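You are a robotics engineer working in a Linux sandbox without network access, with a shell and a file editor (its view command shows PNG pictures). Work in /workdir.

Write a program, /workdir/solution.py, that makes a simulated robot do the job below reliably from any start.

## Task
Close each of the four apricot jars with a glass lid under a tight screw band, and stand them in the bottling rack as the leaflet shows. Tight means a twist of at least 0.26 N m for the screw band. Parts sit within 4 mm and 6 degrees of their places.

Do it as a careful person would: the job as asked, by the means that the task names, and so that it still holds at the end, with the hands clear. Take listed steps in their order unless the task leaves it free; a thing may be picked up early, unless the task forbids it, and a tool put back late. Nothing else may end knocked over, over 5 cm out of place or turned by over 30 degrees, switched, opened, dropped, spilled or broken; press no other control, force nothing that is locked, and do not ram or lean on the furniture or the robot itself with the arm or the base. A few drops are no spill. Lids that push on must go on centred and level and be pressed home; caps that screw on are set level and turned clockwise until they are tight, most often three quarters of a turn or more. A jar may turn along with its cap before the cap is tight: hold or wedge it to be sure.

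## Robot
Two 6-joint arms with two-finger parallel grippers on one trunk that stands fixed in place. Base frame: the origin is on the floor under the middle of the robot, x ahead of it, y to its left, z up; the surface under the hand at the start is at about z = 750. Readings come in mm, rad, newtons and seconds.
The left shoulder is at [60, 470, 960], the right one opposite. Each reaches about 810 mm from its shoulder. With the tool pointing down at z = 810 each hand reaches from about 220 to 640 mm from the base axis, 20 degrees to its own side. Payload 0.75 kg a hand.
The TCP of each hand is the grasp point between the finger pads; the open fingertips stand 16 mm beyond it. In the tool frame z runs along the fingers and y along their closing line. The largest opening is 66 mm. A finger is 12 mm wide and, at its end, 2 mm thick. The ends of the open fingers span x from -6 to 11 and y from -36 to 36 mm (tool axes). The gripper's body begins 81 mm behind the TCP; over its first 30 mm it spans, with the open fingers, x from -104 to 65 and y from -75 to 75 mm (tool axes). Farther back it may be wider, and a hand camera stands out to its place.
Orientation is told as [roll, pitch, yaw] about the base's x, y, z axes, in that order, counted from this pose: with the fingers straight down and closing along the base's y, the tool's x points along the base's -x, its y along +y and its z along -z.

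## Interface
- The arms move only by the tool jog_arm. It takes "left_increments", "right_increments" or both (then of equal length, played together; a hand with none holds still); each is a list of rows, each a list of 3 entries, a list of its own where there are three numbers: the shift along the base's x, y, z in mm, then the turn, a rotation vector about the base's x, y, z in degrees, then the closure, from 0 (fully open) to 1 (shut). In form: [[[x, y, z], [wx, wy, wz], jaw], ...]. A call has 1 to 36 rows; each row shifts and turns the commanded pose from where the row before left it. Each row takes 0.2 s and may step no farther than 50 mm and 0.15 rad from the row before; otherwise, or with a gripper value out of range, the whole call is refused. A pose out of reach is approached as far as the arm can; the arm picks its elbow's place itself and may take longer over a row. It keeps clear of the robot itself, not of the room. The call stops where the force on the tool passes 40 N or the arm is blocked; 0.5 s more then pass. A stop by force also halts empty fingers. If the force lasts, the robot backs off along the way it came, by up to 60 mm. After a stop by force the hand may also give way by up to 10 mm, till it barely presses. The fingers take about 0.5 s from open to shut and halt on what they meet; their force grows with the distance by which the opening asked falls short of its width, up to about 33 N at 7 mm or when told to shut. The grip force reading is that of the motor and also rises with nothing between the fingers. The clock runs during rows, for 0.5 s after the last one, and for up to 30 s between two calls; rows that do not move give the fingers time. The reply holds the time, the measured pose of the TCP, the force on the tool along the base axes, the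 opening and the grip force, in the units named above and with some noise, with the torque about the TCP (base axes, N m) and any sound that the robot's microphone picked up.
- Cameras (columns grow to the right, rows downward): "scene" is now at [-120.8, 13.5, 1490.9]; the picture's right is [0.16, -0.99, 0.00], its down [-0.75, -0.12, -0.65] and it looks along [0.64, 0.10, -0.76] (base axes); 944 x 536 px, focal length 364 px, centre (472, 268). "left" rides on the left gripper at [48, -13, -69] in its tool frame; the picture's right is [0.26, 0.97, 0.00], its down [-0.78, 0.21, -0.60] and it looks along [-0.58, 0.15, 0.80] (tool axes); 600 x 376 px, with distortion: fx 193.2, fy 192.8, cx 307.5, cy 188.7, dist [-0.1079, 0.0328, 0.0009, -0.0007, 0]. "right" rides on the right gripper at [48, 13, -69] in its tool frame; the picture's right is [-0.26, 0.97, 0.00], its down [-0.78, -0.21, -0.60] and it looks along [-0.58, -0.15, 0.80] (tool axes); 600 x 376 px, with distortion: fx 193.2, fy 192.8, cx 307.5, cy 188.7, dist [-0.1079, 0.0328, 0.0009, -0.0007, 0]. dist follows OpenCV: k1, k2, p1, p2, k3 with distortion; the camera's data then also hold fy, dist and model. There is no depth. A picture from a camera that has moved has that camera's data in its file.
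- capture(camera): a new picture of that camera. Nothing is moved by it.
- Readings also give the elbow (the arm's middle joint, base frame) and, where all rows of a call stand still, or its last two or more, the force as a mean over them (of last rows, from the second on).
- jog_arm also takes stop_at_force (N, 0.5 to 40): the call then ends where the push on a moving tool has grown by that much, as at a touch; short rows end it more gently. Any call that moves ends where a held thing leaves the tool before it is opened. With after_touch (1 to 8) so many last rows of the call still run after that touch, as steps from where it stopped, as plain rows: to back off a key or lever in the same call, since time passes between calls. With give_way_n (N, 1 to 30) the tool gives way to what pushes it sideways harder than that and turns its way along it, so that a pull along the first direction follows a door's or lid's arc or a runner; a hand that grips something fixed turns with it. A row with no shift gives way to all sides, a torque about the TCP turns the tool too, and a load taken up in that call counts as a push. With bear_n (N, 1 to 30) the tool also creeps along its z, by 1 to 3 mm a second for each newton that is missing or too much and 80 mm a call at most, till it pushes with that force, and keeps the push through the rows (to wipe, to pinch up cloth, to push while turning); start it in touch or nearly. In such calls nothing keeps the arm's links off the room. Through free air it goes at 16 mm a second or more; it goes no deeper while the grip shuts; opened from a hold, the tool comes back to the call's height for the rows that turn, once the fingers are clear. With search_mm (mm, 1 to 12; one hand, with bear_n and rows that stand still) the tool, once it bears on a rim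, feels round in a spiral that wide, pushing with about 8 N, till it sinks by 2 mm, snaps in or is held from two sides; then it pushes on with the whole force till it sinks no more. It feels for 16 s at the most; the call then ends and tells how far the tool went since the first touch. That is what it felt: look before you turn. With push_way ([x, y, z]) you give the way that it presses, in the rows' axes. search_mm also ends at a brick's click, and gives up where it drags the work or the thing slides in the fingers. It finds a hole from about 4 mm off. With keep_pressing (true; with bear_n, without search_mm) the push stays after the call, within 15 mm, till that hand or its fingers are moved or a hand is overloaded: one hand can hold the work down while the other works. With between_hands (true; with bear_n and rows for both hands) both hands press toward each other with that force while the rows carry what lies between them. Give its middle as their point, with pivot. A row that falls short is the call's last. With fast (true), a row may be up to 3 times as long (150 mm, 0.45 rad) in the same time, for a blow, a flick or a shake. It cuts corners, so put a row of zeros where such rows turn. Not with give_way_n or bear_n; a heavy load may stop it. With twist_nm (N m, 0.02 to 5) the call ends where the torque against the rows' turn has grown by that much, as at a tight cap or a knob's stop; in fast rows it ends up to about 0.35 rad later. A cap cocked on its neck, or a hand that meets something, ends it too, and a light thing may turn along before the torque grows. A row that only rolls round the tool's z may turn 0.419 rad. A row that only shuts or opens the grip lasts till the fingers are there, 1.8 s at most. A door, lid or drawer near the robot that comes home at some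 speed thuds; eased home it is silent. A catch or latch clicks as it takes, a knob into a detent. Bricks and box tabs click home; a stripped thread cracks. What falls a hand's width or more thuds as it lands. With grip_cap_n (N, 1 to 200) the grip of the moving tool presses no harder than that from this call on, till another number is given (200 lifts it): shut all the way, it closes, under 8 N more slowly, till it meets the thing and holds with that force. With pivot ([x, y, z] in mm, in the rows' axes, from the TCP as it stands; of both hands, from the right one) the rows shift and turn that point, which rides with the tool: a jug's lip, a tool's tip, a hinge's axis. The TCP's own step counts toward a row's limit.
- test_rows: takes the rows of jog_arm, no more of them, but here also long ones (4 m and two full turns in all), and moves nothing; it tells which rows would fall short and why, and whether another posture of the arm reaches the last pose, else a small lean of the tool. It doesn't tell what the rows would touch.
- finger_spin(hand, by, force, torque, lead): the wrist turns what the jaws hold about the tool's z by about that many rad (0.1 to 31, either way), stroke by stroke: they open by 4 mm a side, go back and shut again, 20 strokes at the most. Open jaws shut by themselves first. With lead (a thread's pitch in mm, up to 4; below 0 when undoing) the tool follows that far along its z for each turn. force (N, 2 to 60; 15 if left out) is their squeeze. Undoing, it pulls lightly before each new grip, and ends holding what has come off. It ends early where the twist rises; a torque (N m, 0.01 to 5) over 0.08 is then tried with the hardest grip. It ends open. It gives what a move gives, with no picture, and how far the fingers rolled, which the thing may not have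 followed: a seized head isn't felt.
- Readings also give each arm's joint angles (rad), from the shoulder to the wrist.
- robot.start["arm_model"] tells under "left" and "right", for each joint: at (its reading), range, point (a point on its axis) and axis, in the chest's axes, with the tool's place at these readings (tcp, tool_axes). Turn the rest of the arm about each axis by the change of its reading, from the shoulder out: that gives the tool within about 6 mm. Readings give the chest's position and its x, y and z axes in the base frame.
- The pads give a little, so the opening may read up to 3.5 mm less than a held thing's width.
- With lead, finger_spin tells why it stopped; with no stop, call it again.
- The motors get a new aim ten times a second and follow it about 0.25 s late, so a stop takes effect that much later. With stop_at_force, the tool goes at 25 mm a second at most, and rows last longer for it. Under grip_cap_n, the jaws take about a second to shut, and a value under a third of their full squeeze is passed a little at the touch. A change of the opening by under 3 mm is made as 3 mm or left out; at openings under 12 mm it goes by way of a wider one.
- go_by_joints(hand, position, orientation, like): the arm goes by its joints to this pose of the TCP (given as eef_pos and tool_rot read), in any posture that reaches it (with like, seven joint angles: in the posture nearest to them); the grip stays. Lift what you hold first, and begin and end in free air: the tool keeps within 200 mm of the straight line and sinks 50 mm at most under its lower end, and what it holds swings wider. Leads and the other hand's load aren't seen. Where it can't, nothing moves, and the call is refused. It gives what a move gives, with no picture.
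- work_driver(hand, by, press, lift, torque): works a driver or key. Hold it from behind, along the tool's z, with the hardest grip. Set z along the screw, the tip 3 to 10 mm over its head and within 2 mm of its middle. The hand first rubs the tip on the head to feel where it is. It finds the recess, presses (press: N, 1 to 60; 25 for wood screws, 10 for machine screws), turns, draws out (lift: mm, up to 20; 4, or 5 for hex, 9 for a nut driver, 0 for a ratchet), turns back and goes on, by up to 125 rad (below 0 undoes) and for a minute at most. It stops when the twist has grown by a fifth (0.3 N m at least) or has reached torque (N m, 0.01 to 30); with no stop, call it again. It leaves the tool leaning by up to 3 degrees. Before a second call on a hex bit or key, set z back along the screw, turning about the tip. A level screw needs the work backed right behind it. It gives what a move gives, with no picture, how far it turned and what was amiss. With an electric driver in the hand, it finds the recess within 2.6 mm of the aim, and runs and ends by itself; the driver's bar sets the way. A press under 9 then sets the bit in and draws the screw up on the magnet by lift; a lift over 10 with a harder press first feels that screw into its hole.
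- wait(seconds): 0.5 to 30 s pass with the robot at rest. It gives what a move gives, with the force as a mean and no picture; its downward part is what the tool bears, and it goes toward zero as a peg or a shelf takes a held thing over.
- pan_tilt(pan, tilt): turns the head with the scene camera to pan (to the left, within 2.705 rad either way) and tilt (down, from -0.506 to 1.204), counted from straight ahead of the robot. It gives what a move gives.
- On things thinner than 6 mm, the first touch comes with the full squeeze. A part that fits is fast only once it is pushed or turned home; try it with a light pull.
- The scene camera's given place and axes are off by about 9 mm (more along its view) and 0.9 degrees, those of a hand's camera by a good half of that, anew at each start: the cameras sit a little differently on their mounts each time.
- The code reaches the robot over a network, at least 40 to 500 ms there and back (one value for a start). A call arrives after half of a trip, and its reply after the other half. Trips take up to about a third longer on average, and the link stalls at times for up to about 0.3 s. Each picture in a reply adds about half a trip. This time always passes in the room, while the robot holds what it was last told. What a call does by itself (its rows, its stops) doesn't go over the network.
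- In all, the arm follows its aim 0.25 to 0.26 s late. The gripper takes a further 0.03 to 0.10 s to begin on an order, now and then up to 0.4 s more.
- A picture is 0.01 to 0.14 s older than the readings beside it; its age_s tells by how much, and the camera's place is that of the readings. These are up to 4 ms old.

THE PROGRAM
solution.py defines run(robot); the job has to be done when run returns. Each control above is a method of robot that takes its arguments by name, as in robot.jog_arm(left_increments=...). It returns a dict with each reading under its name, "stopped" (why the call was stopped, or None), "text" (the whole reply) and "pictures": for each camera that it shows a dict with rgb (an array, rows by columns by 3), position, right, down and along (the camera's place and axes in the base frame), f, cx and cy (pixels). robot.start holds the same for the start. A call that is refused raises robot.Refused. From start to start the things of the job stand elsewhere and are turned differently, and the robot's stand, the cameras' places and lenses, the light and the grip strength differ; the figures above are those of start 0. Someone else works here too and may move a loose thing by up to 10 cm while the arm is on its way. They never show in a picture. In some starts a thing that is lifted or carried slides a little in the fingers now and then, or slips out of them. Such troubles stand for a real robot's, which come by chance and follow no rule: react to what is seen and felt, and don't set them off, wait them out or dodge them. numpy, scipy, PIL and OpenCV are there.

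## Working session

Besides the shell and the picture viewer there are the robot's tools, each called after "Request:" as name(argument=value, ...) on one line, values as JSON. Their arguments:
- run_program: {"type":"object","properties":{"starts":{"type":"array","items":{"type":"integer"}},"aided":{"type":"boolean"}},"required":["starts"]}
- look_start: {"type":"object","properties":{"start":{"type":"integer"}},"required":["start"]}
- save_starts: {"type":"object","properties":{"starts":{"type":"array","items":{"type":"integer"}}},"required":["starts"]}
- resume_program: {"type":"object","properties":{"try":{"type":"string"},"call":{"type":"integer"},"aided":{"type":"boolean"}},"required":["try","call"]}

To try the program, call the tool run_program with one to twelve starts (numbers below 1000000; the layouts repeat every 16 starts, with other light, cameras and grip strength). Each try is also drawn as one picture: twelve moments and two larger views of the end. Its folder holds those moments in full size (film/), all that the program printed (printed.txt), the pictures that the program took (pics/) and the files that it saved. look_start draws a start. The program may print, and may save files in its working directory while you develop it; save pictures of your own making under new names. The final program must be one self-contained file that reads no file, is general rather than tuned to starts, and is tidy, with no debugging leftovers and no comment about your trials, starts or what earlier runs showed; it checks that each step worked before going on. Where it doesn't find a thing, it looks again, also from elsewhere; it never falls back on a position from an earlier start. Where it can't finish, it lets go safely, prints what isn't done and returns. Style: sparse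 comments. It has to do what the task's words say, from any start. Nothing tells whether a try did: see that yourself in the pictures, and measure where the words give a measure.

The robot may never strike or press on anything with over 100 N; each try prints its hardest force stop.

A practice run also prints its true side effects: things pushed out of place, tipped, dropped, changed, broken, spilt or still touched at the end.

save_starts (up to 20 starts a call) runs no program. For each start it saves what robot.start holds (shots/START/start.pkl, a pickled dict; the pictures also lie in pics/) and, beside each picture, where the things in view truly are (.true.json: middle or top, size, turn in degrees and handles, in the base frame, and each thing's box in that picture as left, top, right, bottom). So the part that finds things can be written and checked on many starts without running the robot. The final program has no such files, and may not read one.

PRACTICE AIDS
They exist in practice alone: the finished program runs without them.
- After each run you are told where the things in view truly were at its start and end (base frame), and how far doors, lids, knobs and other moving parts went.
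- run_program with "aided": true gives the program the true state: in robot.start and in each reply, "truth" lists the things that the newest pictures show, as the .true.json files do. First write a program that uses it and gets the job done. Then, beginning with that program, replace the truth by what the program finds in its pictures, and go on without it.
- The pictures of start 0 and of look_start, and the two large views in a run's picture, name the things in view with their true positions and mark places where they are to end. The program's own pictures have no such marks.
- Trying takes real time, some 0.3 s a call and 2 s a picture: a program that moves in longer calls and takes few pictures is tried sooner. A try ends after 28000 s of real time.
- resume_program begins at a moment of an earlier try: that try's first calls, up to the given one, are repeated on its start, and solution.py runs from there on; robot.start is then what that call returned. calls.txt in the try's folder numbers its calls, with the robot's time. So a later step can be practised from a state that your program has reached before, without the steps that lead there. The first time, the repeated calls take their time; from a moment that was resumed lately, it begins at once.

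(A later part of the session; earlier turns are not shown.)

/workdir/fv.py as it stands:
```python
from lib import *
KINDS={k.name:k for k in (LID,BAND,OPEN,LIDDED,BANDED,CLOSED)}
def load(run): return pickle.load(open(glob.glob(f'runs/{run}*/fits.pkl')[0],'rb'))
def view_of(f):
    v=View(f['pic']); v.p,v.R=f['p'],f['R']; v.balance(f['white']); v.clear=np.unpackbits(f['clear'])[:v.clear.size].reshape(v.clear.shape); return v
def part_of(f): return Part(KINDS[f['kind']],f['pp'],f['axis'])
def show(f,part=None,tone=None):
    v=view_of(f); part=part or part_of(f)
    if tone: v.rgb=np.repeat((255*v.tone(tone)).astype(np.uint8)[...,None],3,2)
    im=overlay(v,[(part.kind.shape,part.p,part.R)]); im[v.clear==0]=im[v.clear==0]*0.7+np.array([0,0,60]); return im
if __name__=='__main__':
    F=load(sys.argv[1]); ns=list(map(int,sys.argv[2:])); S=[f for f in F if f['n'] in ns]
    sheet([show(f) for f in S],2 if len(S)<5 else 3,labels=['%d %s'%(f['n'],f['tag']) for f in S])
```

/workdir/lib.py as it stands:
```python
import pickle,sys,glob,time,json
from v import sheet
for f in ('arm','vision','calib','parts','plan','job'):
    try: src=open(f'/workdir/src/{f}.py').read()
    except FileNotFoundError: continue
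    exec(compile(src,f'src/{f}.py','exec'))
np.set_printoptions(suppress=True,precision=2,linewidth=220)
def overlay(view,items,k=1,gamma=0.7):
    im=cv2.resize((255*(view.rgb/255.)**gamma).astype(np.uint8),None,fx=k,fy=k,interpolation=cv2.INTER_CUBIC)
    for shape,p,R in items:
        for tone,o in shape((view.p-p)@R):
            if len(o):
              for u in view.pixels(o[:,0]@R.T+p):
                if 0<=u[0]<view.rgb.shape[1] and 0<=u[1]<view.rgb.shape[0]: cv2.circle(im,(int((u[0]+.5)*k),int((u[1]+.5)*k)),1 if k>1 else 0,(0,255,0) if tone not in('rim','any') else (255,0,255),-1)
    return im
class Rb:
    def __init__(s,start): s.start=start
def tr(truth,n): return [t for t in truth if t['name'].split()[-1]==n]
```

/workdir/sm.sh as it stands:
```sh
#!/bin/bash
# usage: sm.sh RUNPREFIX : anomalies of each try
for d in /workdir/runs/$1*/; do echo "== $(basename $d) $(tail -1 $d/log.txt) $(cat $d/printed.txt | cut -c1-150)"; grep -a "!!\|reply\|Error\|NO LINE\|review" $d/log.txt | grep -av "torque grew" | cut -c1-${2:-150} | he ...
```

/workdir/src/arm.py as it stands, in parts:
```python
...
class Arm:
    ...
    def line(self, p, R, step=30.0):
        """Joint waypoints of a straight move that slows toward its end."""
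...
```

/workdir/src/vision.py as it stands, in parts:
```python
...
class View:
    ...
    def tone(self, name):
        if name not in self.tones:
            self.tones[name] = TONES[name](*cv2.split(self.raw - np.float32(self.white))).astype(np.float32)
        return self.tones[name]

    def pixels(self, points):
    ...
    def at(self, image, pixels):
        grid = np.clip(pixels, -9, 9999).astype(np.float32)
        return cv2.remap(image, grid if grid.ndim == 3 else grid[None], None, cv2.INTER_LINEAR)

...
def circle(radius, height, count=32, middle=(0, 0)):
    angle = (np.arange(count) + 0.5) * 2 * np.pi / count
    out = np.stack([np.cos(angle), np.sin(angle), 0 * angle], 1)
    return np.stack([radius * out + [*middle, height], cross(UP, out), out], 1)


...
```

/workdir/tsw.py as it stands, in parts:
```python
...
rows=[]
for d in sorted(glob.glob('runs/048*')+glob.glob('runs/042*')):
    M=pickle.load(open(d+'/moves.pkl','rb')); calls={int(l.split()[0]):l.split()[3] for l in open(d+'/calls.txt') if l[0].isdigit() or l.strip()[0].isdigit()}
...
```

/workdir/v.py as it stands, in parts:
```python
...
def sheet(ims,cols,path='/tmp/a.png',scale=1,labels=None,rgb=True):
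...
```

Request:
run_program(starts=[68,69,70,71,72,73,74,75,76,77,78,79], aided=true)

```text
start 68: the program ran to its end; ended at 894 s after 590 calls; force stops 0; side effects: none; picture: runs/049_start68/film.png
truly, at the start (base frame, mm): apricot preserve jar middle [490.0, 508.0, 792.0], turned 167.0 degrees; glass jar lid middle [615.0, 505.0, 760.0], turned -30.0 degrees; apricot preserve jar middle [702.0, -156.0, 804.0], turned -93.0 degrees; glass jar lid middle [618.0, -113.0, 772.0], turned 17.0 degrees; apricot preserve jar middle [465.0, 261.0, 804.0], turned 89.0 degrees; glass jar lid middle [452.0, 369.0, 772.0], turned -164.0 degrees; apricot preserve jar middle [560.0, -334.0, 789.0], turned 1.0 degrees; glass jar lid middle [684.0, -251.0, 772.0], turned 105.0 degrees; screw band middle [630.0, 420.0, 771.0], turned -90.0 degrees; screw band middle [434.0, -148.0, 771.0], turned -144.0 degrees; screw band middle [607.0, 266.0, 771.0], turned -139.0 degrees; screw band middle [486.0, -266.0, 771.0], turned -146.0 degrees; bottling rack middle [555.0, 90.0, 784.0], turned -90.0 degrees; bottling board middle [570.0, 90.0, 756.0], turned -90.0 degrees; khaki shorts middle [590.0, -425.0, 782.0], its own corners (two of the hem, then the upper outer ends) [[602.0, -378.0, 751.0], [471.0, -388.0, 751.0], [472.0, -492.0, 755.0], [621.0, -517.0, 752.0]], the middle of its top edge [515.0, -445.0, 751.0], 18% lying open
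truly, at the end (base frame, mm): apricot preserve jar middle [601.0, 135.0, 808.0], turned 128.0 degrees; glass jar lid middle [601.0, 134.0, 854.0], turned -52.0 degrees; apricot preserve jar middle [672.0, -171.0, 804.0], turned -93.0 degrees; glass jar lid middle [618.0, -113.0, 772.0], turned 17.0 degrees; apricot preserve jar middle [601.0, 44.0, 808.0], turned 64.0 degrees; glass jar lid middle [601.0, 44.0, 854.0], turned 152.0 degrees; apricot preserve jar middle [370.0, -143.0, 779.0], turned -28.0 degrees; glass jar lid middle [684.0, -251.0, 772.0], turned 105.0 degrees; screw band middle [630.0, 420.0, 771.0], turned -90.0 degrees; screw band middle [601.0, 44.0, 848.0], turned -84.0 degrees; screw band middle [601.0, 135.0, 848.0], turned 25.0 degrees; screw band middle [486.0, -266.0, 771.0], turned -146.0 degrees; khaki shorts middle [590.0, -424.0, 783.0], its own corners (two of the hem, then the upper outer ends) [[602.0, -378.0, 751.0], [471.0, -388.0, 751.0], [472.0, -492.0, 755.0], [621.0, -517.0, 752.0]], the middle of its top edge [515.0, -444.0, 751.0], 18% lying open
Not done: 2 of the 4 jars are not closed and in the rack, because the open jar could not be lifted.

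start 69: the program ran to its end; ended at 1386 s after 818 calls; force stops 0; side effects: none; picture: runs/049_start69/film.png
truly, at the start (base frame, mm): apricot preserve jar middle [667.0, 238.0, 804.0], turned -131.0 degrees; glass jar lid middle [641.0, 415.0, 760.0], turned 58.0 degrees; apricot preserve jar middle [444.0, -198.0, 804.0], turned 115.0 degrees; glass jar lid middle [684.0, -262.0, 772.0], turned -16.0 degrees; apricot preserve jar middle [533.0, 239.0, 804.0], turned 32.0 degrees; glass jar lid middle [442.0, 212.0, 772.0], turned 72.0 degrees; apricot preserve jar middle [546.0, -244.0, 804.0], turned 66.0 degrees; glass jar lid middle [705.0, -127.0, 772.0], turned 150.0 degrees; screw band middle [630.0, 320.0, 771.0], turned -90.0 degrees; screw band middle [605.0, -347.0, 771.0], turned 17.0 degrees; screw band middle [470.0, 337.0, 771.0], turned 89.0 degrees; screw band middle [519.0, -374.0, 771.0], turned 178.0 degrees; bottling rack middle [555.0, -10.0, 784.0], turned -90.0 degrees; bottling board middle [570.0, -10.0, 756.0], turned -90.0 degrees; khaki shorts middle [591.0, -524.0, 783.0], its own corners (two of the hem, then the upper outer ends) [[601.0, -478.0, 751.0], [472.0, -487.0, 751.0], [473.0, -591.0, 756.0], [621.0, -617.0, 752.0]], the middle of its top edge [515.0, -544.0, 751.0], 18% lying open
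truly, at the end (base frame, mm): apricot preserve jar middle [511.0, 35.0, 808.0], turned -149.0 degrees; glass jar lid middle [510.0, -54.0, 854.0], turned -17.0 degrees; apricot preserve jar middle [601.0, 34.0, 808.0], turned 165.0 degrees; glass jar lid middle [511.0, 35.0, 854.0], turned 46.0 degrees; apricot preserve jar middle [510.0, -54.0, 808.0], turned -36.0 degrees; glass jar lid middle [601.0, 35.0, 854.0], turned 34.0 degrees; apricot preserve jar middle [601.0, -54.0, 808.0], turned 57.0 degrees; glass jar lid middle [601.0, -54.0, 854.0], turned 104.0 degrees; screw band middle [511.0, 35.0, 848.0], turned 53.0 degrees; screw band middle [601.0, 34.0, 848.0], turned -116.0 degrees; screw band middle [601.0, -54.0, 848.0], turned 153.0 degrees; screw band middle [510.0, -54.0, 848.0], turned -45.0 degrees; khaki shorts middle [591.0, -524.0, 783.0], its own corners (two of the hem, then the upper outer ends) [[601.0, -478.0, 751.0], [472.0, -487.0, 751.0], [473.0, -591.0, 756.0], [621.0, -617.0, 752.0]], the middle of its top edge [515.0, -544.0, 751.0], 18% lying open

start 70: the program ran to its end; ended at 1176 s after 778 calls; force stops 0; side effects: none; picture: runs/049_start70/film.png
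truly, at the start (base frame, mm): apricot preserve jar middle [613.0, 252.0, 792.0], turned 156.0 degrees; glass jar lid middle [580.0, 85.0, 772.0], turned -90.0 degrees; apricot preserve jar middle [657.0, -470.0, 804.0], turned -6.0 degrees; glass jar lid middle [492.0, -398.0, 772.0], turned 167.0 degrees; apricot preserve jar middle [392.0, 80.0, 804.0], turned 64.0 degrees; glass jar lid middle [506.0, -19.0, 772.0], turned 164.0 degrees; apricot preserve jar middle [640.0, -332.0, 804.0], turned 170.0 degrees; glass jar lid middle [385.0, -383.0, 772.0], turned -179.0 degrees; screw band middle [580.0, 170.0, 771.0], turned -90.0 degrees; screw band middle [679.0, -201.0, 768.0], turned -98.0 degrees; screw band middle [488.0, 81.0, 771.0], turned -34.0 degrees; screw band middle [554.0, -510.0, 771.0], turned -9.0 degrees; bottling rack middle [505.0, -160.0, 784.0], turned -90.0 degrees; bottling board middle [520.0, -160.0, 756.0], turned -90.0 degrees
truly, at the end (base frame, mm): apricot preserve jar middle [550.0, -113.0, 808.0], turned 111.0 degrees; glass jar lid middle [461.0, -204.0, 854.0], turned -143.0 degrees; apricot preserve jar middle [461.0, -204.0, 808.0], turned 23.0 degrees; glass jar lid middle [550.0, -205.0, 854.0], turned -173.0 degrees; apricot preserve jar middle [550.0, -205.0, 808.0], turned 16.0 degrees; glass jar lid middle [461.0, -115.0, 854.0], turned 138.0 degrees; apricot preserve jar middle [461.0, -115.0, 808.0], turned -155.0 degrees; glass jar lid middle [550.0, -114.0, 854.0], turned -132.0 degrees; screw band middle [461.0, -115.0, 848.0], turned -35.0 degrees; screw band middle [550.0, -205.0, 848.0], turned 77.0 degrees; screw band middle [550.0, -113.0, 848.0], turned 113.0 degrees; screw band middle [461.0, -204.0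, 848.0], turned 84.0 degrees; khaki shorts middle [541.0, -673.0, 783.0], its own corners (two of the hem, then the upper outer ends) [[551.0, -628.0, 751.0], [422.0, -637.0, 751.0], [423.0, -741.0, 756.0], [571.0, -767.0, 752.0]], the middle of its top edge [465.0, -694.0, 751.0], 18% lying open

start 71: the program ran to its end; ended at 1190 s after 851 calls; force stops 0; side effects: none; picture: runs/049_start71/film.png
truly, at the start (base frame, mm): apricot preserve jar middle [502.0, 268.0, 804.0], turned -2.0 degrees; glass jar lid middle [552.0, 129.0, 772.0], turned -130.0 degrees; apricot preserve jar middle [666.0, -350.0, 804.0], turned 180.0 degrees; glass jar lid middle [483.0, -440.0, 768.0], turned 170.0 degrees; apricot preserve jar middle [520.0, 360.0, 792.0], turned 47.0 degrees; glass jar lid middle [422.0, 353.0, 760.0], turned 169.0 degrees; apricot preserve jar middle [669.0, -142.0, 804.0], turned 29.0 degrees; glass jar lid middle [522.0, -333.0, 772.0], turned 36.0 degrees; screw band middle [580.0, 270.0, 771.0], turned -90.0 degrees; screw band middle [614.0, -267.0, 771.0], turned -134.0 degrees; screw band middle [408.0, 156.0, 771.0], turned 58.0 degrees; screw band middle [376.0, -239.0, 771.0], turned 44.0 degrees; bottling rack middle [505.0, -60.0, 784.0], turned -90.0 degrees; bottling board middle [520.0, -60.0, 756.0], turned -90.0 degrees; khaki shorts middle [541.0, -574.0, 784.0], its own corners (two of the hem, then the upper outer ends) [[551.0, -528.0, 751.0], [422.0, -537.0, 751.0], [423.0, -641.0, 756.0], [571.0, -667.0, 752.0]], the middle of its top edge [465.0, -594.0, 751.0], 18% lying open
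truly, at the end (base frame, mm): apricot preserve jar middle [460.0, -104.0, 808.0], turned -30.0 degrees; glass jar lid middle [460.0, -104.0, 854.0], turned -169.0 degrees; apricot preserve jar middle [551.0, -15.0, 808.0], turned -144.0 degrees; glass jar lid middle [460.0, -15.0, 854.0], turned -52.0 degrees; apricot preserve jar middle [461.0, -15.0, 808.0], turned -17.0 degrees; glass jar lid middle [551.0, -105.0, 854.0], turned 106.0 degrees; apricot preserve jar middle [550.0, -104.0, 808.0], turned 15.0 degrees; glass jar lid middle [550.0, -15.0, 854.0], turned 65.0 degrees; screw band middle [460.0, -104.0, 848.0], turned 28.0 degrees; screw band middle [461.0, -15.0, 848.0], turned 64.0 degrees; screw band middle [550.0, -104.0, 848.0], turned -173.0 degrees; screw band middle [551.0, -15.0, 848.0], turned 165.0 degrees; khaki shorts middle [541.0, -574.0, 783.0], its own corners (two of the hem, then the upper outer ends) [[551.0, -528.0, 751.0], [422.0, -537.0, 751.0], [423.0, -641.0, 756.0], [571.0, -667.0, 752.0]], the middle of its top edge [465.0, -594.0, 751.0], 18% lying open

start 72: the program ran to its end; ended at 1415 s after 941 calls; force stops 0; side effects: none; picture: runs/049_start72/film.png
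truly, at the start (base frame, mm): apricot preserve jar middle [515.0, 410.0, 792.0], turned -80.0 degrees; glass jar lid middle [605.0, 132.0, 772.0], turned -161.0 degrees; apricot preserve jar middle [497.0, -227.0, 804.0], turned 98.0 degrees; glass jar lid middle [379.0, -296.0, 772.0], turned -169.0 degrees; apricot preserve jar middle [517.0, 150.0, 804.0], turned -62.0 degrees; glass jar lid middle [392.0, 203.0, 772.0], turned 152.0 degrees; apricot preserve jar middle [537.0, -342.0, 804.0], turned 146.0 degrees; glass jar lid middle [654.0, -172.0, 772.0], turned -162.0 degrees; screw band middle [580.0, 320.0, 771.0], turned -90.0 degrees; screw band middle [676.0, -292.0, 769.0], turned -132.0 degrees; screw band middle [464.0, 295.0, 771.0], turned 1.0 degrees; screw band middle [391.0, -187.0, 771.0], turned 18.0 degrees; bottling rack middle [505.0, -10.0, 784.0], turned -90.0 degrees; bottling board middle [520.0, -10.0, 756.0], turned -90.0 degrees
truly, at the end (base frame, mm): apricot preserve jar middle [552.0, 35.0, 808.0], turned -112.0 degrees; glass jar lid middle [460.0, -54.0, 854.0], turned -124.0 degrees; apricot preserve jar middle [551.0, -54.0, 808.0], turned 113.0 degrees; glass jar lid middle [552.0, 35.0, 854.0], turned -109.0 degrees; apricot preserve jar middle [313.0, 2.0, 792.0], turned -81.0 degrees; glass jar lid middle [551.0, -53.0, 854.0], turned 111.0 degrees; apricot preserve jar middle [460.0, -54.0, 808.0], turned -172.0 degrees; glass jar lid middle [505.0, -3.0, 776.0], turned -166.0 degrees; screw band middle [460.0, -54.0, 848.0], turned 27.0 degrees; screw band middle [676.0, -292.0, 769.0], turned -132.0 degrees; screw band middle [552.0, 35.0, 848.0], turned 144.0 degrees; screw band middle [551.0, -54.0, 848.0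], turned 74.0 degrees; khaki shorts middle [541.0, -523.0, 783.0], its own corners (two of the hem, then the upper outer ends) [[551.0, -478.0, 751.0], [422.0, -487.0, 751.0], [423.0, -591.0, 756.0], [571.0, -617.0, 752.0]], the middle of its top edge [465.0, -544.0, 751.0], 18% lying open
Not done: 1 of the 4 jars are not closed and in the rack, because no glass lid was found.

start 73: the program ran to its end; ended at 1248 s after 770 calls; force stops 0; side effects: none; picture: runs/049_start73/film.png
truly, at the start (base frame, mm): apricot preserve jar middle [623.0, 242.0, 804.0], turned 32.0 degrees; glass jar lid middle [522.0, 293.0, 772.0], turned 105.0 degrees; apricot preserve jar middle [666.0, 47.0, 804.0], turned -3.0 degrees; glass jar lid middle [616.0, -140.0, 772.0], turned -4.0 degrees; apricot preserve jar middle [404.0, 207.0, 804.0], turned -101.0 degrees; glass jar lid middle [501.0, 393.0, 772.0], turned 61.0 degrees; apricot preserve jar middle [475.0, -120.0, 804.0], turned -90.0 degrees; glass jar lid middle [450.0, -215.0, 772.0], turned 27.0 degrees; screw band middle [580.0, 370.0, 771.0], turned -90.0 degrees; screw band middle [613.0, -297.0, 771.0], turned -77.0 degrees; screw band middle [389.0, 292.0, 771.0], turned -1.0 degrees; screw band middle [377.0, -127.0, 771.0], turned 20.0 degrees; bottling rack middle [505.0, 40.0, 784.0], turned -90.0 degrees; bottling board middle [520.0, 40.0, 756.0], turned -90.0 degrees
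truly, at the end (base frame, mm): apricot preserve jar middle [461.0, 85.0, 808.0], turned 9.0 degrees; glass jar lid middle [551.0, 84.0, 854.0], turned 83.0 degrees; apricot preserve jar middle [550.0, -5.0, 808.0], turned -77.0 degrees; glass jar lid middle [461.0, 85.0, 854.0], turned 50.0 degrees; apricot preserve jar middle [460.0, -4.0, 808.0], turned -132.0 degrees; glass jar lid middle [550.0, -4.0, 854.0], turned -9.0 degrees; apricot preserve jar middle [551.0, 84.0, 808.0], turned -45.0 degrees; glass jar lid middle [460.0, -4.0, 854.0], turned 44.0 degrees; screw band middle [550.0, -5.0, 848.0], turned 9.0 degrees; screw band middle [461.0, 85.0, 848.0], turned 151.0 degrees; screw band middle [460.0, -4.0, 848.0], turned 109.0 degrees; screw band middle [551.0, 84.0, 848.0], turned -133.0 degrees; khaki shorts middle [541.0, -474.0, 784.0], its own corners (two of the hem, then the upper outer ends) [[551.0, -428.0, 751.0], [422.0, -437.0, 751.0], [423.0, -541.0, 756.0], [571.0, -567.0, 752.0]], the middle of its top edge [465.0, -494.0, 751.0], 18% lying open

start 74: the program ran to its end; ended at 1148 s after 821 calls; force stops 0; side effects: none; picture: runs/049_start74/film.png
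truly, at the start (base frame, mm): apricot preserve jar middle [498.0, 372.0, 804.0], turned 86.0 degrees; glass jar lid middle [552.0, 500.0, 760.0], turned 130.0 degrees; apricot preserve jar middle [513.0, -76.0, 804.0], turned -109.0 degrees; glass jar lid middle [514.0, -210.0, 772.0], turned 148.0 degrees; apricot preserve jar middle [657.0, 76.0, 804.0], turned -11.0 degrees; glass jar lid middle [414.0, 468.0, 768.0], turned 36.0 degrees; apricot preserve jar middle [392.0, -139.0, 804.0], turned -33.0 degrees; glass jar lid middle [376.0, 157.0, 772.0], turned 97.0 degrees; screw band middle [580.0, 420.0, 771.0], turned -90.0 degrees; screw band middle [638.0, -276.0, 771.0], turned 60.0 degrees; screw band middle [383.0, 298.0, 771.0], turned 147.0 degrees; screw band middle [655.0, -53.0, 771.0], turned 95.0 degrees; bottling rack middle [505.0, 90.0, 784.0], turned -90.0 degrees; bottling board middle [520.0, 90.0, 756.0], turned -90.0 degrees
truly, at the end (base frame, mm): apricot preserve jar middle [461.0, 45.0, 808.0], turned 52.0 degrees; glass jar lid middle [462.0, 46.0, 854.0], turned 81.0 degrees; apricot preserve jar middle [462.0, 135.0, 808.0], turned -69.0 degrees; glass jar lid middle [551.0, 134.0, 854.0], turned -154.0 degrees; apricot preserve jar middle [550.0, 45.0, 808.0], turned -17.0 degrees; glass jar lid middle [462.0, 135.0, 854.0], turned -68.0 degrees; apricot preserve jar middle [551.0, 134.0, 808.0], turned -56.0 degrees; glass jar lid middle [549.0, 44.0, 854.0], turned 79.0 degrees; screw band middle [461.0, 45.0, 848.0], turned 36.0 degrees; screw band middle [551.0, 134.0, 848.0], turned -67.0 degrees; screw band middle [550.0, 45.0, 848.0], turned -59.0 degrees; screw band middle [462.0, 135.0, 848.0], turned -60.0 degrees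; khaki shorts middle [541.0, -424.0, 784.0], its own corners (two of the hem, then the upper outer ends) [[551.0, -378.0, 751.0], [422.0, -387.0, 751.0], [423.0, -491.0, 756.0], [571.0, -517.0, 752.0]], the middle of its top edge [465.0, -444.0, 751.0], 18% lying open

start 75: the program ran to its end; ended at 1114 s after 781 calls; force stops 0; side effects: none; picture: runs/049_start75/film.png
truly, at the start (base frame, mm): apricot preserve jar middle [607.0, 259.0, 804.0], turned -90.0 degrees; glass jar lid middle [507.0, 466.0, 770.0], turned -2.0 degrees; apricot preserve jar middle [619.0, -68.0, 804.0], turned 93.0 degrees; glass jar lid middle [385.0, -276.0, 772.0], turned -52.0 degrees; apricot preserve jar middle [508.0, 253.0, 804.0], turned -177.0 degrees; glass jar lid middle [380.0, 278.0, 772.0], turned 112.0 degrees; apricot preserve jar middle [379.0, -158.0, 804.0], turned 7.0 degrees; glass jar lid middle [575.0, -169.0, 772.0], turned -89.0 degrees; screw band middle [580.0, 420.0, 771.0], turned -90.0 degrees; screw band middle [556.0, -253.0, 771.0], turned -132.0 degrees; screw band middle [406.0, 403.0, 771.0], turned 41.0 degrees; screw band middle [392.0, -60.0, 771.0], turned -23.0 degrees; bottling rack middle [505.0, 90.0, 784.0], turned -90.0 degrees; bottling board middle [520.0, 90.0, 756.0], turned -90.0 degrees
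truly, at the end (base frame, mm): apricot preserve jar middle [461.0, 45.0, 808.0], turned -122.0 degrees; glass jar lid middle [461.0, 135.0, 854.0], turned -127.0 degrees; apricot preserve jar middle [461.0, 135.0, 808.0], turned 149.0 degrees; glass jar lid middle [461.0, 45.0, 854.0], turned -11.0 degrees; apricot preserve jar middle [551.0, 135.0, 808.0], turned -175.0 degrees; glass jar lid middle [551.0, 45.0, 854.0], turned 103.0 degrees; apricot preserve jar middle [551.0, 45.0, 808.0], turned 30.0 degrees; glass jar lid middle [551.0, 135.0, 854.0], turned -30.0 degrees; screw band middle [461.0, 135.0, 848.0], turned 36.0 degrees; screw band middle [461.0, 45.0, 848.0], turned 92.0 degrees; screw band middle [551.0, 45.0, 848.0], turned 178.0 degrees; screw band middle [551.0, 135.0, 848.0], turned 120.0 degrees; khaki shorts middle [541.0, -424.0, 783.0], its own corners (two of the hem, then the upper outer ends) [[551.0, -378.0, 751.0], [422.0, -387.0, 751.0], [423.0, -491.0, 756.0], [571.0, -517.0, 752.0]], the middle of its top edge [465.0, -444.0, 751.0], 18% lying open

start 76: the program ran to its end; ended at 970 s after 599 calls; force stops 0; side effects: none; picture: runs/049_start76/film.png
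truly, at the start (base frame, mm): apricot preserve jar middle [514.0, 346.0, 792.0], turned -93.0 degrees; glass jar lid middle [386.0, 174.0, 772.0], turned 24.0 degrees; apricot preserve jar middle [654.0, -69.0, 804.0], turned -21.0 degrees; glass jar lid middle [658.0, -264.0, 772.0], turned 162.0 degrees; apricot preserve jar middle [583.0, 157.0, 804.0], turned -119.0 degrees; glass jar lid middle [469.0, 232.0, 772.0], turned 176.0 degrees; apricot preserve jar middle [526.0, -374.0, 804.0], turned -175.0 degrees; glass jar lid middle [644.0, -192.0, 772.0], turned -4.0 degrees; screw band middle [580.0, 270.0, 771.0], turned -90.0 degrees; screw band middle [643.0, -374.0, 771.0], turned 175.0 degrees; screw band middle [390.0, 314.0, 767.0], turned -25.0 degrees; screw band middle [393.0, -348.0, 771.0], turned -145.0 degrees; bottling rack middle [505.0, -60.0, 784.0], turned -90.0 degrees; bottling board middle [520.0, -60.0, 756.0], turned -90.0 degrees; khaki shorts middle [541.0, -574.0, 783.0], its own corners (two of the hem, then the upper outer ends) [[551.0, -528.0, 751.0], [422.0, -537.0, 751.0], [423.0, -641.0, 756.0], [571.0, -667.0, 752.0]], the middle of its top edge [465.0, -594.0, 751.0], 18% lying open
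truly, at the end (base frame, mm): apricot preserve jar middle [514.0, 346.0, 792.0], turned -93.0 degrees; glass jar lid middle [320.0, 193.0, 838.0], turned -93.0 degrees; apricot preserve jar middle [550.0, -104.0, 808.0], turned 0.0 degrees; glass jar lid middle [658.0, -264.0, 772.0], turned 162.0 degrees; apricot preserve jar middle [583.0, 157.0, 804.0], turned -119.0 degrees; glass jar lid middle [551.0, -104.0, 854.0], turned 124.0 degrees; apricot preserve jar middle [320.0, 194.0, 792.0], turned 146.0 degrees; glass jar lid middle [644.0, -192.0, 772.0], turned -4.0 degrees; screw band middle [580.0, 270.0, 771.0], turned -90.0 degrees; screw band middle [320.0, 194.0, 832.0], turned -90.0 degrees; screw band middle [390.0, 314.0, 767.0], turned -25.0 degrees; screw band middle [550.0, -104.0, 848.0], turned 40.0 degrees; khaki shorts middle [541.0, -574.0, 783.0], its own corners (two of the hem, then the upper outer ends) [[551.0, -528.0, 751.0], [422.0, -537.0, 751.0], [423.0, -641.0, 756.0], [571.0, -667.0, 752.0]], the middle of its top edge [465.0, -594.0, 751.0], 18% lying open
Not done: 3 of the 4 jars are not closed and in the rack, because the rack is not where it was.

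start 77: the program ran to its end; ended at 1030 s after 641 calls; force stops 0; side effects: none; picture: runs/049_start77/film.png
truly, at the start (base frame, mm): apricot preserve jar middle [397.0, 486.0, 778.0], turned 178.0 degrees; glass jar lid middle [555.0, 289.0, 772.0], turned -53.0 degrees; apricot preserve jar middle [377.0, -268.0, 804.0], turned 20.0 degrees; glass jar lid middle [494.0, -285.0, 772.0], turned 165.0 degrees; apricot preserve jar middle [429.0, 191.0, 804.0], turned -119.0 degrees; glass jar lid middle [618.0, 462.0, 760.0], turned 114.0 degrees; apricot preserve jar middle [457.0, -105.0, 804.0], turned 85.0 degrees; glass jar lid middle [657.0, -103.0, 772.0], turned 94.0 degrees; screw band middle [580.0, 370.0, 771.0], turned -90.0 degrees; screw band middle [561.0, -111.0, 771.0], turned 140.0 degrees; screw band middle [420.0, 306.0, 771.0], turned -167.0 degrees; screw band middle [660.0, -184.0, 771.0], turned 81.0 degrees; bottling rack middle [505.0, 40.0, 784.0], turned -90.0 degrees; bottling board middle [520.0, 40.0, 756.0], turned -90.0 degrees
truly, at the end (base frame, mm): apricot preserve jar middle [397.0, 486.0, 778.0], turned 178.0 degrees; glass jar lid middle [550.0, -6.0, 854.0], turned -136.0 degrees; apricot preserve jar middle [551.0, 85.0, 808.0], turned 74.0 degrees; glass jar lid middle [459.0, -6.0, 854.0], turned -167.0 degrees; apricot preserve jar middle [459.0, -5.0, 808.0], turned -155.0 degrees; glass jar lid middle [550.0, 86.0, 854.0], turned 78.0 degrees; apricot preserve jar middle [550.0, -5.0, 808.0], turned 65.0 degrees; glass jar lid middle [657.0, -103.0, 772.0], turned 94.0 degrees; screw band middle [550.0, -5.0, 848.0], turned -6.0 degrees; screw band middle [459.0, -5.0, 848.0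], turned -53.0 degrees; screw band middle [551.0, 85.0, 848.0], turned -5.0 degrees; screw band middle [660.0, -184.0, 771.0], turned 81.0 degrees; khaki shorts middle [541.0, -474.0, 783.0], its own corners (two of the hem, then the upper outer ends) [[551.0, -428.0, 751.0], [422.0, -437.0, 751.0], [423.0, -541.0, 756.0], [571.0, -567.0, 752.0]], the middle of its top edge [465.0, -494.0, 751.0], 18% lying open
Not done: 1 of the 4 jars are not closed and in the rack, because the open jar is not where it was.

start 78: the program ran to its end; ended at 1180 s after 816 calls; force stops 0; side effects: none; picture: runs/049_start78/film.png
truly, at the start (base frame, mm): apricot preserve jar middle [434.0, 252.0, 804.0], turned -58.0 degrees; glass jar lid middle [457.0, 165.0, 772.0], turned -91.0 degrees; apricot preserve jar middle [696.0, -118.0, 804.0], turned 152.0 degrees; glass jar lid middle [482.0, -347.0, 772.0], turned 89.0 degrees; apricot preserve jar middle [548.0, 154.0, 804.0], turned -158.0 degrees; glass jar lid middle [554.0, 367.0, 769.0], turned -55.0 degrees; apricot preserve jar middle [525.0, -170.0, 804.0], turned -90.0 degrees; glass jar lid middle [598.0, -248.0, 772.0], turned -22.0 degrees; screw band middle [630.0, 320.0, 771.0], turned -90.0 degrees; screw band middle [592.0, -376.0, 771.0], turned 24.0 degrees; screw band middle [449.0, 342.0, 771.0], turned -111.0 degrees; screw band middle [448.0, -225.0, 771.0], turned 7.0 degrees; bottling rack middle [555.0, -10.0, 784.0], turned -90.0 degrees; bottling board middle [570.0, -10.0, 756.0], turned -90.0 degrees; khaki shorts middle [591.0, -524.0, 783.0], its own corners (two of the hem, then the upper outer ends) [[601.0, -478.0, 751.0], [472.0, -487.0, 751.0], [473.0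, -591.0, 756.0], [621.0, -617.0, 752.0]], the middle of its top edge [515.0, -544.0, 751.0], 18% lying open
truly, at the end (base frame, mm): apricot preserve jar middle [601.0, -54.0, 808.0], turned -91.0 degrees; glass jar lid middle [601.0, -54.0, 854.0], turned -124.0 degrees; apricot preserve jar middle [511.0, 35.0, 808.0], turned -154.0 degrees; glass jar lid middle [601.0, 35.0, 854.0], turned 172.0 degrees; apricot preserve jar middle [511.0, -55.0, 808.0], turned 156.0 degrees; glass jar lid middle [512.0, 36.0, 854.0], turned 179.0 degrees; apricot preserve jar middle [601.0, 35.0, 808.0], turned -15.0 degrees; glass jar lid middle [512.0, -54.0, 854.0], turned 1.0 degrees; screw band middle [511.0, 35.0, 848.0], turned 53.0 degrees; screw band middle [511.0, -55.0, 848.0], turned -174.0 degrees; screw band middle [601.0, -54.0, 848.0], turned 5.0 degrees; screw band middle [601.0, 35.0, 848.0], turned -111.0 degrees; khaki shorts middle [591.0, -524.0, 783.0], its own corners (two of the hem, then the upper outer ends) [[601.0, -478.0, 751.0], [472.0, -487.0, 751.0], [473.0, -591.0, 756.0], [621.0, -617.0, 752.0]], the middle of its top edge [515.0, -544.0, 751.0], 18% lying open

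start 79: the program ran to its end; ended at 1197 s after 783 calls; force stops 0; side effects: none; picture: runs/049_start79/film.png
truly, at the start (base frame, mm): apricot preserve jar middle [580.0, 200.0, 804.0], turned -90.0 degrees; glass jar lid middle [526.0, 282.0, 772.0], turned -151.0 degrees; apricot preserve jar middle [611.0, -299.0, 804.0], turned 169.0 degrees; glass jar lid middle [515.0, -202.0, 772.0], turned 54.0 degrees; apricot preserve jar middle [567.0, 458.0, 792.0], turned 74.0 degrees; glass jar lid middle [440.0, 384.0, 772.0], turned 109.0 degrees; apricot preserve jar middle [596.0, -195.0, 804.0], turned -100.0 degrees; glass jar lid middle [403.0, -337.0, 769.0], turned 105.0 degrees; screw band middle [580.0, 370.0, 771.0], turned -90.0 degrees; screw band middle [383.0, -189.0, 771.0], turned -162.0 degrees; screw band middle [396.0, 256.0, 771.0], turned 82.0 degrees; screw band middle [504.0, -316.0, 771.0], turned -112.0 degrees; bottling rack middle [505.0, 40.0, 784.0], turned -90.0 degrees; bottling board middle [520.0, 40.0, 756.0], turned -90.0 degrees; khaki shorts middle [541.0, -474.0, 783.0], its own corners (two of the hem, then the upper outer ends) [[551.0, -428.0, 751.0], [422.0, -437.0, 751.0], [423.0, -541.0, 756.0], [571.0, -567.0, 752.0]], the middle of its top edge [465.0, -494.0, 751.0], 18% lying open
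truly, at the end (base frame, mm): apricot preserve jar middle [550.0, 85.0, 808.0], turned -98.0 degrees; glass jar lid middle [550.0, 85.0, 854.0], turned -167.0 degrees; apricot preserve jar middle [461.0, -5.0, 808.0], turned -152.0 degrees; glass jar lid middle [551.0, -5.0, 854.0], turned 96.0 degrees; apricot preserve jar middle [551.0, -5.0, 808.0], turned 24.0 degrees; glass jar lid middle [461.0, -5.0, 854.0], turned 72.0 degrees; apricot preserve jar middle [461.0, 86.0, 808.0], turned -54.0 degrees; glass jar lid middle [461.0, 87.0, 854.0], turned -121.0 degrees; screw band middle [551.0, -5.0, 848.0], turned 41.0 degrees; screw band middle [550.0, 85.0, 848.0], turned 53.0 degrees; screw band middle [461.0, -5.0, 848.0], turned -144.0 degrees; screw band middle [461.0, 86.0, 848.0], turned 85.0 degrees; khaki shorts middle [541.0, -474.0, 783.0], its own corners (two of the hem, then the upper outer ends) [[551.0, -428.0, 751.0], [422.0, -437.0, 751.0], [423.0, -541.0, 756.0], [571.0, -567.0, 752.0]], the middle of its top edge [465.0, -494.0, 751.0], 18% lying open
```

```bash
cd /workdir; ./sm.sh 049 130 9
```

```text
== 049_start68  894 #589 end Not done: 2 of the 4 jars are not closed and in the rack, because the open jar could not be lifted.
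 674 #430 !! TROUBLE in approach the open jar keeps moving
 702 #451 !! TROUBLE in approach the open jar keeps moving
 726 #469 !! TROUBLE in approach the open jar keeps moving
 753 #490 !! TROUBLE in approach the open jar keeps moving
 811 #532 !! TROUBLE in stand the open jar did not come down
 824 #541 !! TROUBLE in stand the open jar did not come down
 834 #549 !! TROUBLE in stand the open jar did not come down
 854 #563 review
 858 #566 !! TROUBLE in inspect the jar with a loose band is not where it was
== 049_start69 1386 #818 end 
 122 #82 !! TROUBLE in inspect the open jar is not where it was
 207 #134 !! COVER True askew
 475 #286 !! TROUBLE in inspect the open jar is not where it was
 788 #467 !! TROUBLE in inspect the open jar is not where it was
 798 #474 !! TROUBLE in inspect the open jar is not where it was
== 049_start70 1175 #776 end 
== 049_start71 1189 #850 end 
 575 #404 !! TROUBLE in rack_jar the rack is not where it was
 595 #419 review
 598 #422 reviewed closed jar [320.6 198.7 792. ] T0 s1.25 jar err [-0.8 -0.  -0. ] T0 y-121
 951 #678 !! TROUBLE in pick the fingers missed the glass lid
 958 #684 review
 961 #687 !! TROUBLE in inspect the jar with a loose band is not where it was
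 961 #688 !! TROUBLE in inspect the jar with a lid is not where it was
 961 #689 reviewed open jar [320.4  -1.4 792. ] T0 s1.01 jar err [-0.4 -0.1 -0. ] T0 y-3
== 049_start72 1415 #941 end Not done: 1 of the 4 jars are not closed and in the rack, because no glass lid was found.
 753 #474    reply go_by_joints stopped (right hand): the held thing left the tool; the commanded pose is now the measured ['heard
 753 #474 !! TROUBLE in travel the arm was stopped
 761 #480 review
 766 #483 !! TROUBLE in inspect the jar with a loose band is not where it was
 766 #484 !! TROUBLE in inspect the jar with a lid is not where it was
 766 #485 reviewed open jar [319.2   0.1 792. ] T0 s0.98 jar err [-0.5 -0.7  0. ] T0 y-163
 809 #513 !! COVER True askew
1133 #719 !! TROUBLE in bring_nearer no glass lid was found
1134 #721 review
== 049_start73 1248 #770 end 
== 049_start74 1148 #821 end 
 363 #263 !! TROUBLE in inspect the open jar is not where it was
 372 #270 !! TROUBLE in inspect the open jar is not where it was
 626 #446 !! TROUBLE in inspect the open jar is not where it was
 636 #453 !! TROUBLE in inspect the open jar is not where it was
== 049_start75 1114 #781 end 
 104 #84 !! TROUBLE in inspect the open jar is not where it was
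== 049_start76  969 #599 end Not done: 3 of the 4 jars are not closed and in the rack, because the rack is not where it was.
 668 #402 !! TROUBLE in rack_jar the rack is not where it was
 691 #417 review
 695 #420 reviewed closed jar [321. 199. 792.] T0 s1.18 jar err [-1.   0.1 -0. ] T0 y-149
 722 #438 !! TROUBLE in rack_jar the rack is not where it was
 745 #453 review
 750 #456 reviewed closed jar [320.2 200.1 792. ] T0 s1.19 jar err [-1.8  0.1 -0. ] T0 y-135
 779 #475 !! TROUBLE in rack_jar the rack is not where it was
 800 #489 review
 804 #492 reviewed closed jar [321.5 198.1 792. ] T0 s1.18 jar err [-1.5  0.2 -0. ] T0 y173
== 049_start77 1029 #641 end Not done: 1 of the 4 jars are not closed and in the rack, because the open jar is not where it was.
 946 #588 !! TROUBLE in inspect the open jar is not where it was
 960 #597 !! TROUBLE in inspect the open jar is not where it was
 974 #606 !! TROUBLE in inspect the open jar is not where it was
 988 #615 !! TROUBLE in inspect the open jar is not where it was
1003 #624 !! TROUBLE in inspect the open jar is not where it was
1019 #635 !! TROUBLE in inspect the open jar is not where it was
== 049_start78 1180 #816 end 
 117 #90 !! TROUBLE in lift the open jar could not be lifted
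 946 #652 !! TROUBLE in pick the fingers missed the glass lid
 953 #658 review
 957 #661 !! TROUBLE in inspect the jar with a loose band is not where it was
 957 #662 !! TROUBLE in inspect the jar with a lid is not where it was
 957 #663 reviewed open jar [321.9   0.3 792. ] T0 s0.90 jar err [ 1.  -0.8  0. ] T0 y-169
== 049_start79 1196 #783 end 
```

```bash
cd /workdir; for s in 69 74 75 78; do grep -a -B3 -A0 "!! TROUBLE\|!! COVER" runs/049_start$s/log.txt | grep -av "survey\|review\|hands off\|^--" | cut -c1-170 | head -14; echo; done; grep -a "rack share" runs/049*/log.txt | awk '{print $1,$(NF-4),$(NF-3),$(NF-2),$(NF-1),$NF}' | cut -d/ -f2- | sed 's/.log.txt.*share//; s/049_start//' | cut -c1-60 | paste - - - - | column -t -s$'\t' | cut -c1-200 | head -16
```

```text
 105 #78 prepared [array([-3.5, -1.7,  1.2,  7.3, -0.6, -6. ,  1.6, -4.2, -2.6,  1.6, -0.7,  0.7]), array([ 2.5, -0.2,  0.1, -4.3, -7.4, -8. ,  1. ,  5.5,  3.3,  0.3, -0.
 105 #79 pick open jar [533.  240.7 804. ] T0 s1.15 jar err [-1.5 -1.4 -0. ] T0 y32
 122 #82 !! TROUBLE in inspect the open jar is not where it was
 196 #127   inspect r open jar [321.9   2.6 792. ] T0 s1.30 jar err [1.4 1.3 0. ] T0 y102 change 1.6
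 204 #131   lowered r -1 miss [ 0.1  0.2 -0.3] lag [0.8 0.2 1.4] lean 50
 207 #134   cover r off [ 1.6  0.7 46.1] glass lid [323.5   3.3 838.1] T9 s1.42 lid err [3.1 1.  0.1] T0 y163 | jar err [1.4 1.3 0. ] T0 y102
 207 #134 !! COVER True askew
 464 #280   cover r off [ 1.7 -0.1 39.6] screw band [606.3 -51.5 847.6] T2 s1.47 band err [ 1.4 -1.1 -0.4] T0 y153 | jar err [-0.3 -1.   0. ] T0 y57
 468 #283 pick open jar [533.2 240.7 804. ] T0 s1.15 jar err [-1.3 -1.4 -0. ] T0 y32
 475 #286 !! TROUBLE in inspect the open jar is not where it was
 778 #461   cover l off [ 0.6 -0.1 42. ] screw band [603.9  36.8 850. ] T1 s1.39 band err [-0.2 -0.8  2. ] T0 y-116 | jar err [-0.8 -0.7  0. ] T0 y165
 782 #464 pick open jar [533.4 240.7 804. ] T0 s1.17 jar err [-1.2 -1.3 -0. ] T0 y32
 788 #467 !! TROUBLE in inspect the open jar is not where it was
 793 #471 pick open jar [533.2 240.8 804. ] T0 s1.20 jar err [-1.4 -1.2 -0. ] T0 y32

 354 #257   cover l off [ 0.1 -1.8 40. ] screw band [553.7  44.4 848. ] T1 s1.36 band err [ 0.1 -2.5 -0. ] T0 y-59 | jar err [-0.  -0.7  0. ] T0 y-17
 357 #260 pick open jar [502.4 373.  804. ] T0 s1.11 jar err [ 2.4 -0.7 -0. ] T0 y86
 363 #263 !! TROUBLE in inspect the open jar is not where it was
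 367 #267 pick open jar [502.3 372.9 804. ] T0 s1.11 jar err [ 2.2 -0.8 -0. ] T0 y86
 372 #270 !! TROUBLE in inspect the open jar is not where it was
 618 #440   cover l off [ 1.5 -1.4 40.5] screw band [554.4 134.4 848.5] T1 s1.51 band err [ 0.2 -1.6  0.5] T0 y-67 | jar err [-1.2 -0.2  0. ] T0 y-56
 621 #443 pick open jar [502.7 373.2 804. ] T0 s1.09 jar err [ 2.7 -0.5 -0. ] T0 y86
 626 #446 !! TROUBLE in inspect the open jar is not where it was
 631 #450 pick open jar [501.9 372.8 804. ] T0 s1.09 jar err [ 1.8 -0.9 -0. ] T0 y86
 636 #453 !! TROUBLE in inspect the open jar is not where it was

  85 #79 pick open jar [498.9 255.5 804. ] T0 s1.03 jar err [-0.6 -1.8 -0. ] T0 y-177
 102 #82   inspect l open jar [499.7 256.3 804. ] T0 s0.78 jar err [ 0.2 -0.9  0. ] T0 y-177 change 1.1
 104 #84 !! TROUBLE in inspect the open jar is not where it was

 106 #84   inspect r open jar [ 693.4 -126.5  804. ] T0 s1.07 jar err [-0.1 -1.4 -0. ] T0 y152 change 0.3
 113 #88   closed in r miss [0.2 0.4 0.9] lag [-0.8 -1.5 -2.2] lean 40
 115 #89   grip r 56.6 [ 691.2 -127.2  823.1]
 117 #90 !! TROUBLE in lift the open jar could not be lifted
 936 #644   grip l 38.5 [558.2 362.6 779.7]
 940 #647   grip l 39.2 [559.1 363.2 781.9]
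 944 #650   grip l 40.0 [559.7 362.8 784.1]
 946 #652 !! TROUBLE in pick the fingers missed the glass lid
 957 #661 !! TROUBLE in inspect the jar with a loose band is not where it was
 957 #662 !! TROUBLE in inspect the jar with a lid is not where it was
bash: column: command not found
```

```bash
cd /workdir; grep -a "rack share" runs/049*/log.txt | sed 's/runs.049_start//; s/.log.txt: *[0-9]* / /; s/  *rack share//' | cut -c1-36 | paste - - - - | head -16; cat > tz.py <<'E'
from fv import *
def crop(f,tone=None,k=2,half=75):
    v=view_of(f); part=part_of(f)
    if tone: v.rgb=np.repeat((255*np.clip(v.tone(tone)+(0.3 if tone=='syrup' else 0),0,1)).astype(np.uint8)[...,None],3,2)
    im=overlay(v,[(part.kind.shape,part.p,part.R)],k,1.0); c=(v.pixels(part.p+20*part.axis)*k).astype(int)
    im=cv2.copyMakeBorder(im,400,400,400,400,0); return im[c[1]+400-half*k:c[1]+400+half*k,c[0]+400-half*k:c[0]+400+half*k]
if __name__=='__main__':
    S=[]
    for a in sys.argv[1:]:
        r,n=a.split(':'); S+=[f for f in load(r) if f['n']==int(n)][-1:]
    sheet([crop(f,t) for t in (None,'orange','syrup') for f in S],len(S),labels=['%d'%f['n'] for f in S]*3)
E
grep -a "inspect . open jar" runs/049_start{75,69,74}/log.txt | grep -a "s0.7" | cut -c1-120 | head; python3 tz.py 049_start75:82 $(grep -a "inspect . open jar" runs/049_start69/log.txt | grep -a "s0.[78]" | head -2 | sed 's/.*#\([0-9]*\) .*/049_start69:\1/') $(grep -a "inspect . open jar" runs/049_start74/log.txt | grep -a "s0.7" | head -1 | sed 's/.*#\([0-9]*\) .*/049_start74:\1/')
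```

```text
68 #240 0.24 [1.5 1.  0. ]	68 #406 0.32 [-0.4 -0.5  0. ]	69 #272 0.44 [0.4 0.3 0. ]	69 #453 0.21 [-0.7 -1.9  0. ]
69 #633 0.53 [0.5 2.9 0. ]	69 #806 0.35 [ 0.7 -2.1 -0. ]	70 #250 0.57 [-0.8 -1.  -0. ]	70 #411 0.48 [ 0.6  0.4 -0. ]
70 #582 0.59 [ 0.2  0.5 -0. ]	70 #764 0.48 [ 1.   0.3 -0. ]	71 #235 0.51 [ 0.2  0.  -0. ]	71 #404 0.15 [-0.9 -1.1  0. ]
71 #441 0.21 [-0.6 -1.   0. ]	71 #613 0.56 [ 0.5  2.  -0. ]	71 #838 0.39 [ 1.  0. -0.]	72 #249 0.49 [-0.2  1.   0. ]
72 #421 0.23 [-0.4 -1.6  0. ]	72 #649 0.53 [ 0.6  2.7 -0. ]	73 #239 0.48 [1.4 0.2 0. ]	73 #408 0.33 [-1.  -0.3 -0. ]
73 #584 0.53 [ 0.7  1.4 -0. ]	73 #758 0.51 [-0.1 -1.2 -0. ]	74 #249 0.35 [-0.2 -0.5  0. ]	74 #432 0.39 [-0.5 -0.4 -0. ]
74 #622 0.59 [ 0.4  1.2 -0. ]	74 #809 0.58 [ 1.   0.1 -0. ]	75 #255 0.36 [ 0.8 -0.  -0. ]	75 #420 0.34 [-0.9 -0.7 -0. ]
75 #595 0.59 [0.3 1.  0. ]	75 #769 0.51 [ 0.8  0.2 -0. ]	76 #230 0.53 [ 0.4 -0.2 -0. ]	76 #402 0.18 [-0.5 -0.9  0. ]
76 #438 0.13 [-0.2 -0.8  0. ]	76 #475 0.14 [-1.  -4.1  0. ]	76 #511 0.15 [-0.4 -0.9  0. ]	76 #548 0.09 [-0.5 -1.2  0. ]
76 #584 0.14 [-0.2 -0.7  0. ]	77 #242 0.50 [ 0.3 -0.8  0. ]	77 #409 0.29 [-0.5  1.1  0. ]	77 #574 0.55 [ 0.3 -0.1 -0. ]
78 #249 0.45 [-0.3 -0.5 -0. ]	78 #420 0.28 [ 0.7 -0.2  0. ]	78 #595 0.53 [-0.3 -0.  -0. ]	78 #804 0.44 [ 1.3  0.2 -0. ]
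79 #236 0.22 [ 0.5 -0.1 -0. ]	79 #406 0.28 [-0.5 -0.5 -0. ]	79 #584 0.55 [ 1.   0.8 -0. ]	79 #771 0.54 [ 0.4  0.4 -0. ]
runs/049_start75/log.txt: 102 #82   inspect l open jar [499.7 256.3 804. ] T0 s0.78 jar err [ 0.2 -0.9  0. ] T0 y-177 ch
runs/049_start75/log.txt: 379 #269   inspect l open jar [499.6 256.3 804. ] T0 s0.76 jar err [ 0.1 -0.9  0. ] T0 y-177 c
runs/049_start75/log.txt: 381 #271   inspect l open jar [499.8 256.5 804. ] T0 s0.71 jar err [ 0.3 -0.8  0. ] T0 y-177 c
runs/049_start69/log.txt: 134 #89   inspect r open jar [ 551.8 -241.8  804. ] T0 s0.78 jar err [ 0.5 -0.9 -0. ] T0 y66 c
runs/049_start69/log.txt: 809 #481   inspect l open jar [534.5 240.8 804. ] T0 s0.79 jar err [-0.  -1.2 -0. ] T0 y32 cha
```

View /tmp/a.png

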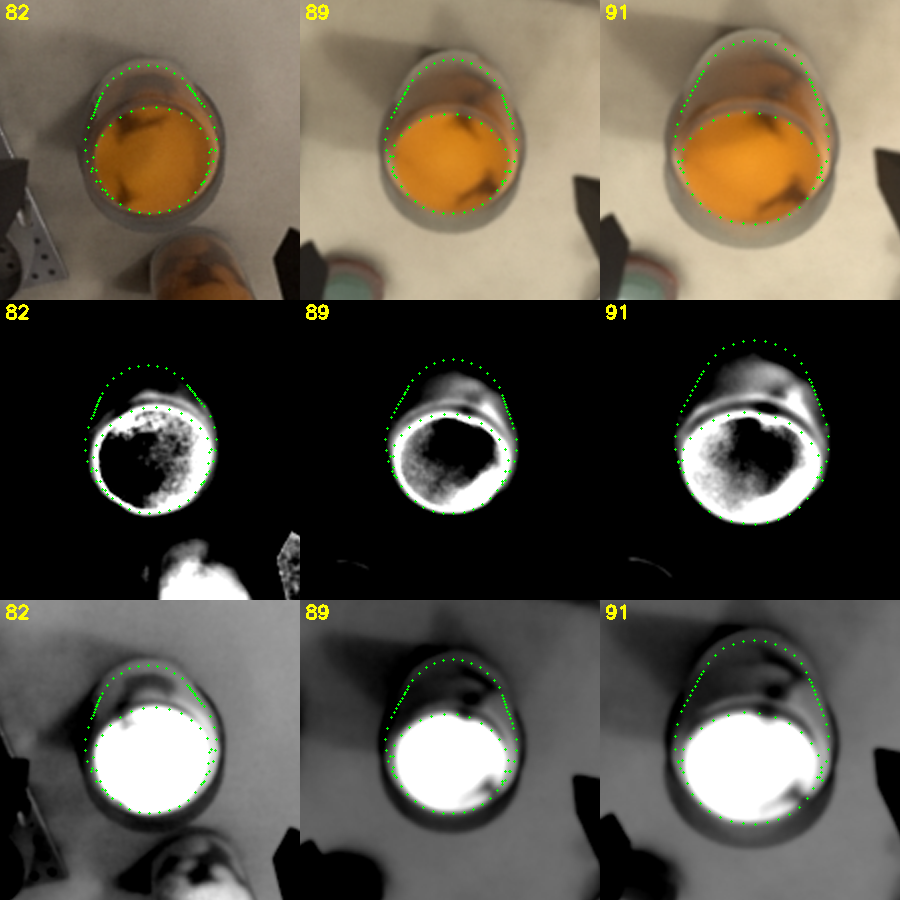

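```bash
cd /workdir; cat > tcol.py <<'E'
from fv import *
im=np.full((700,700,3),255,np.uint8); stats={}
for d in sorted(glob.glob('runs/049*')+glob.glob('runs/048*')):
    for f in load(d[5:])[::2]:
        if f['tag']!='inspect' or f['kind'] not in('open jar','screw band') or f['axis'][2]<.99: continue
        v=view_of(f); p=part_of(f)
        if f['kind']=='open jar':
            if v.p[2]-p.p[2]-42<np.hypot(*(v.p-p.p)[:2]): continue
            pts=np.vstack([circle(r,32.6,10)[:,0] for r in (5,10,15)])+p.p; col=(255,0,0)
        else: pts=circle(23,9,24)[:,0]+p.p; col=(0,0,255)
        px=v.pixels(pts); c=(v.at(v.raw,px)[0]-v.white)[v.at(v.clear,px)[0]>0]
        stats.setdefault(f['kind'],[]).append(c)
        for l,r,y in c: cv2.circle(im,(int(50+y*250),int(650-r*600)),1,col,-1)
for k in range(0,11): cv2.line(im,(50+k*50,640),(50+k*50,660),(0,0,0)); cv2.putText(im,'%.1f'%(k*.2),(40+k*50,680),0,.4,(0,0,0)); cv2.line(im,(40,650-k*60),(60,650-k*60),(0,0,0)); cv2.putText(im,'%.1f'%(k*.1),(5,655-k*60),0,.4,(0,0,0))
cv2.line(im,(50,650),(50+625,650-600),(0,160,0))
cv2.imwrite('/tmp/a.png',im[...,::-1])
E
python3 tcol.py
```

```text
(no output)
```

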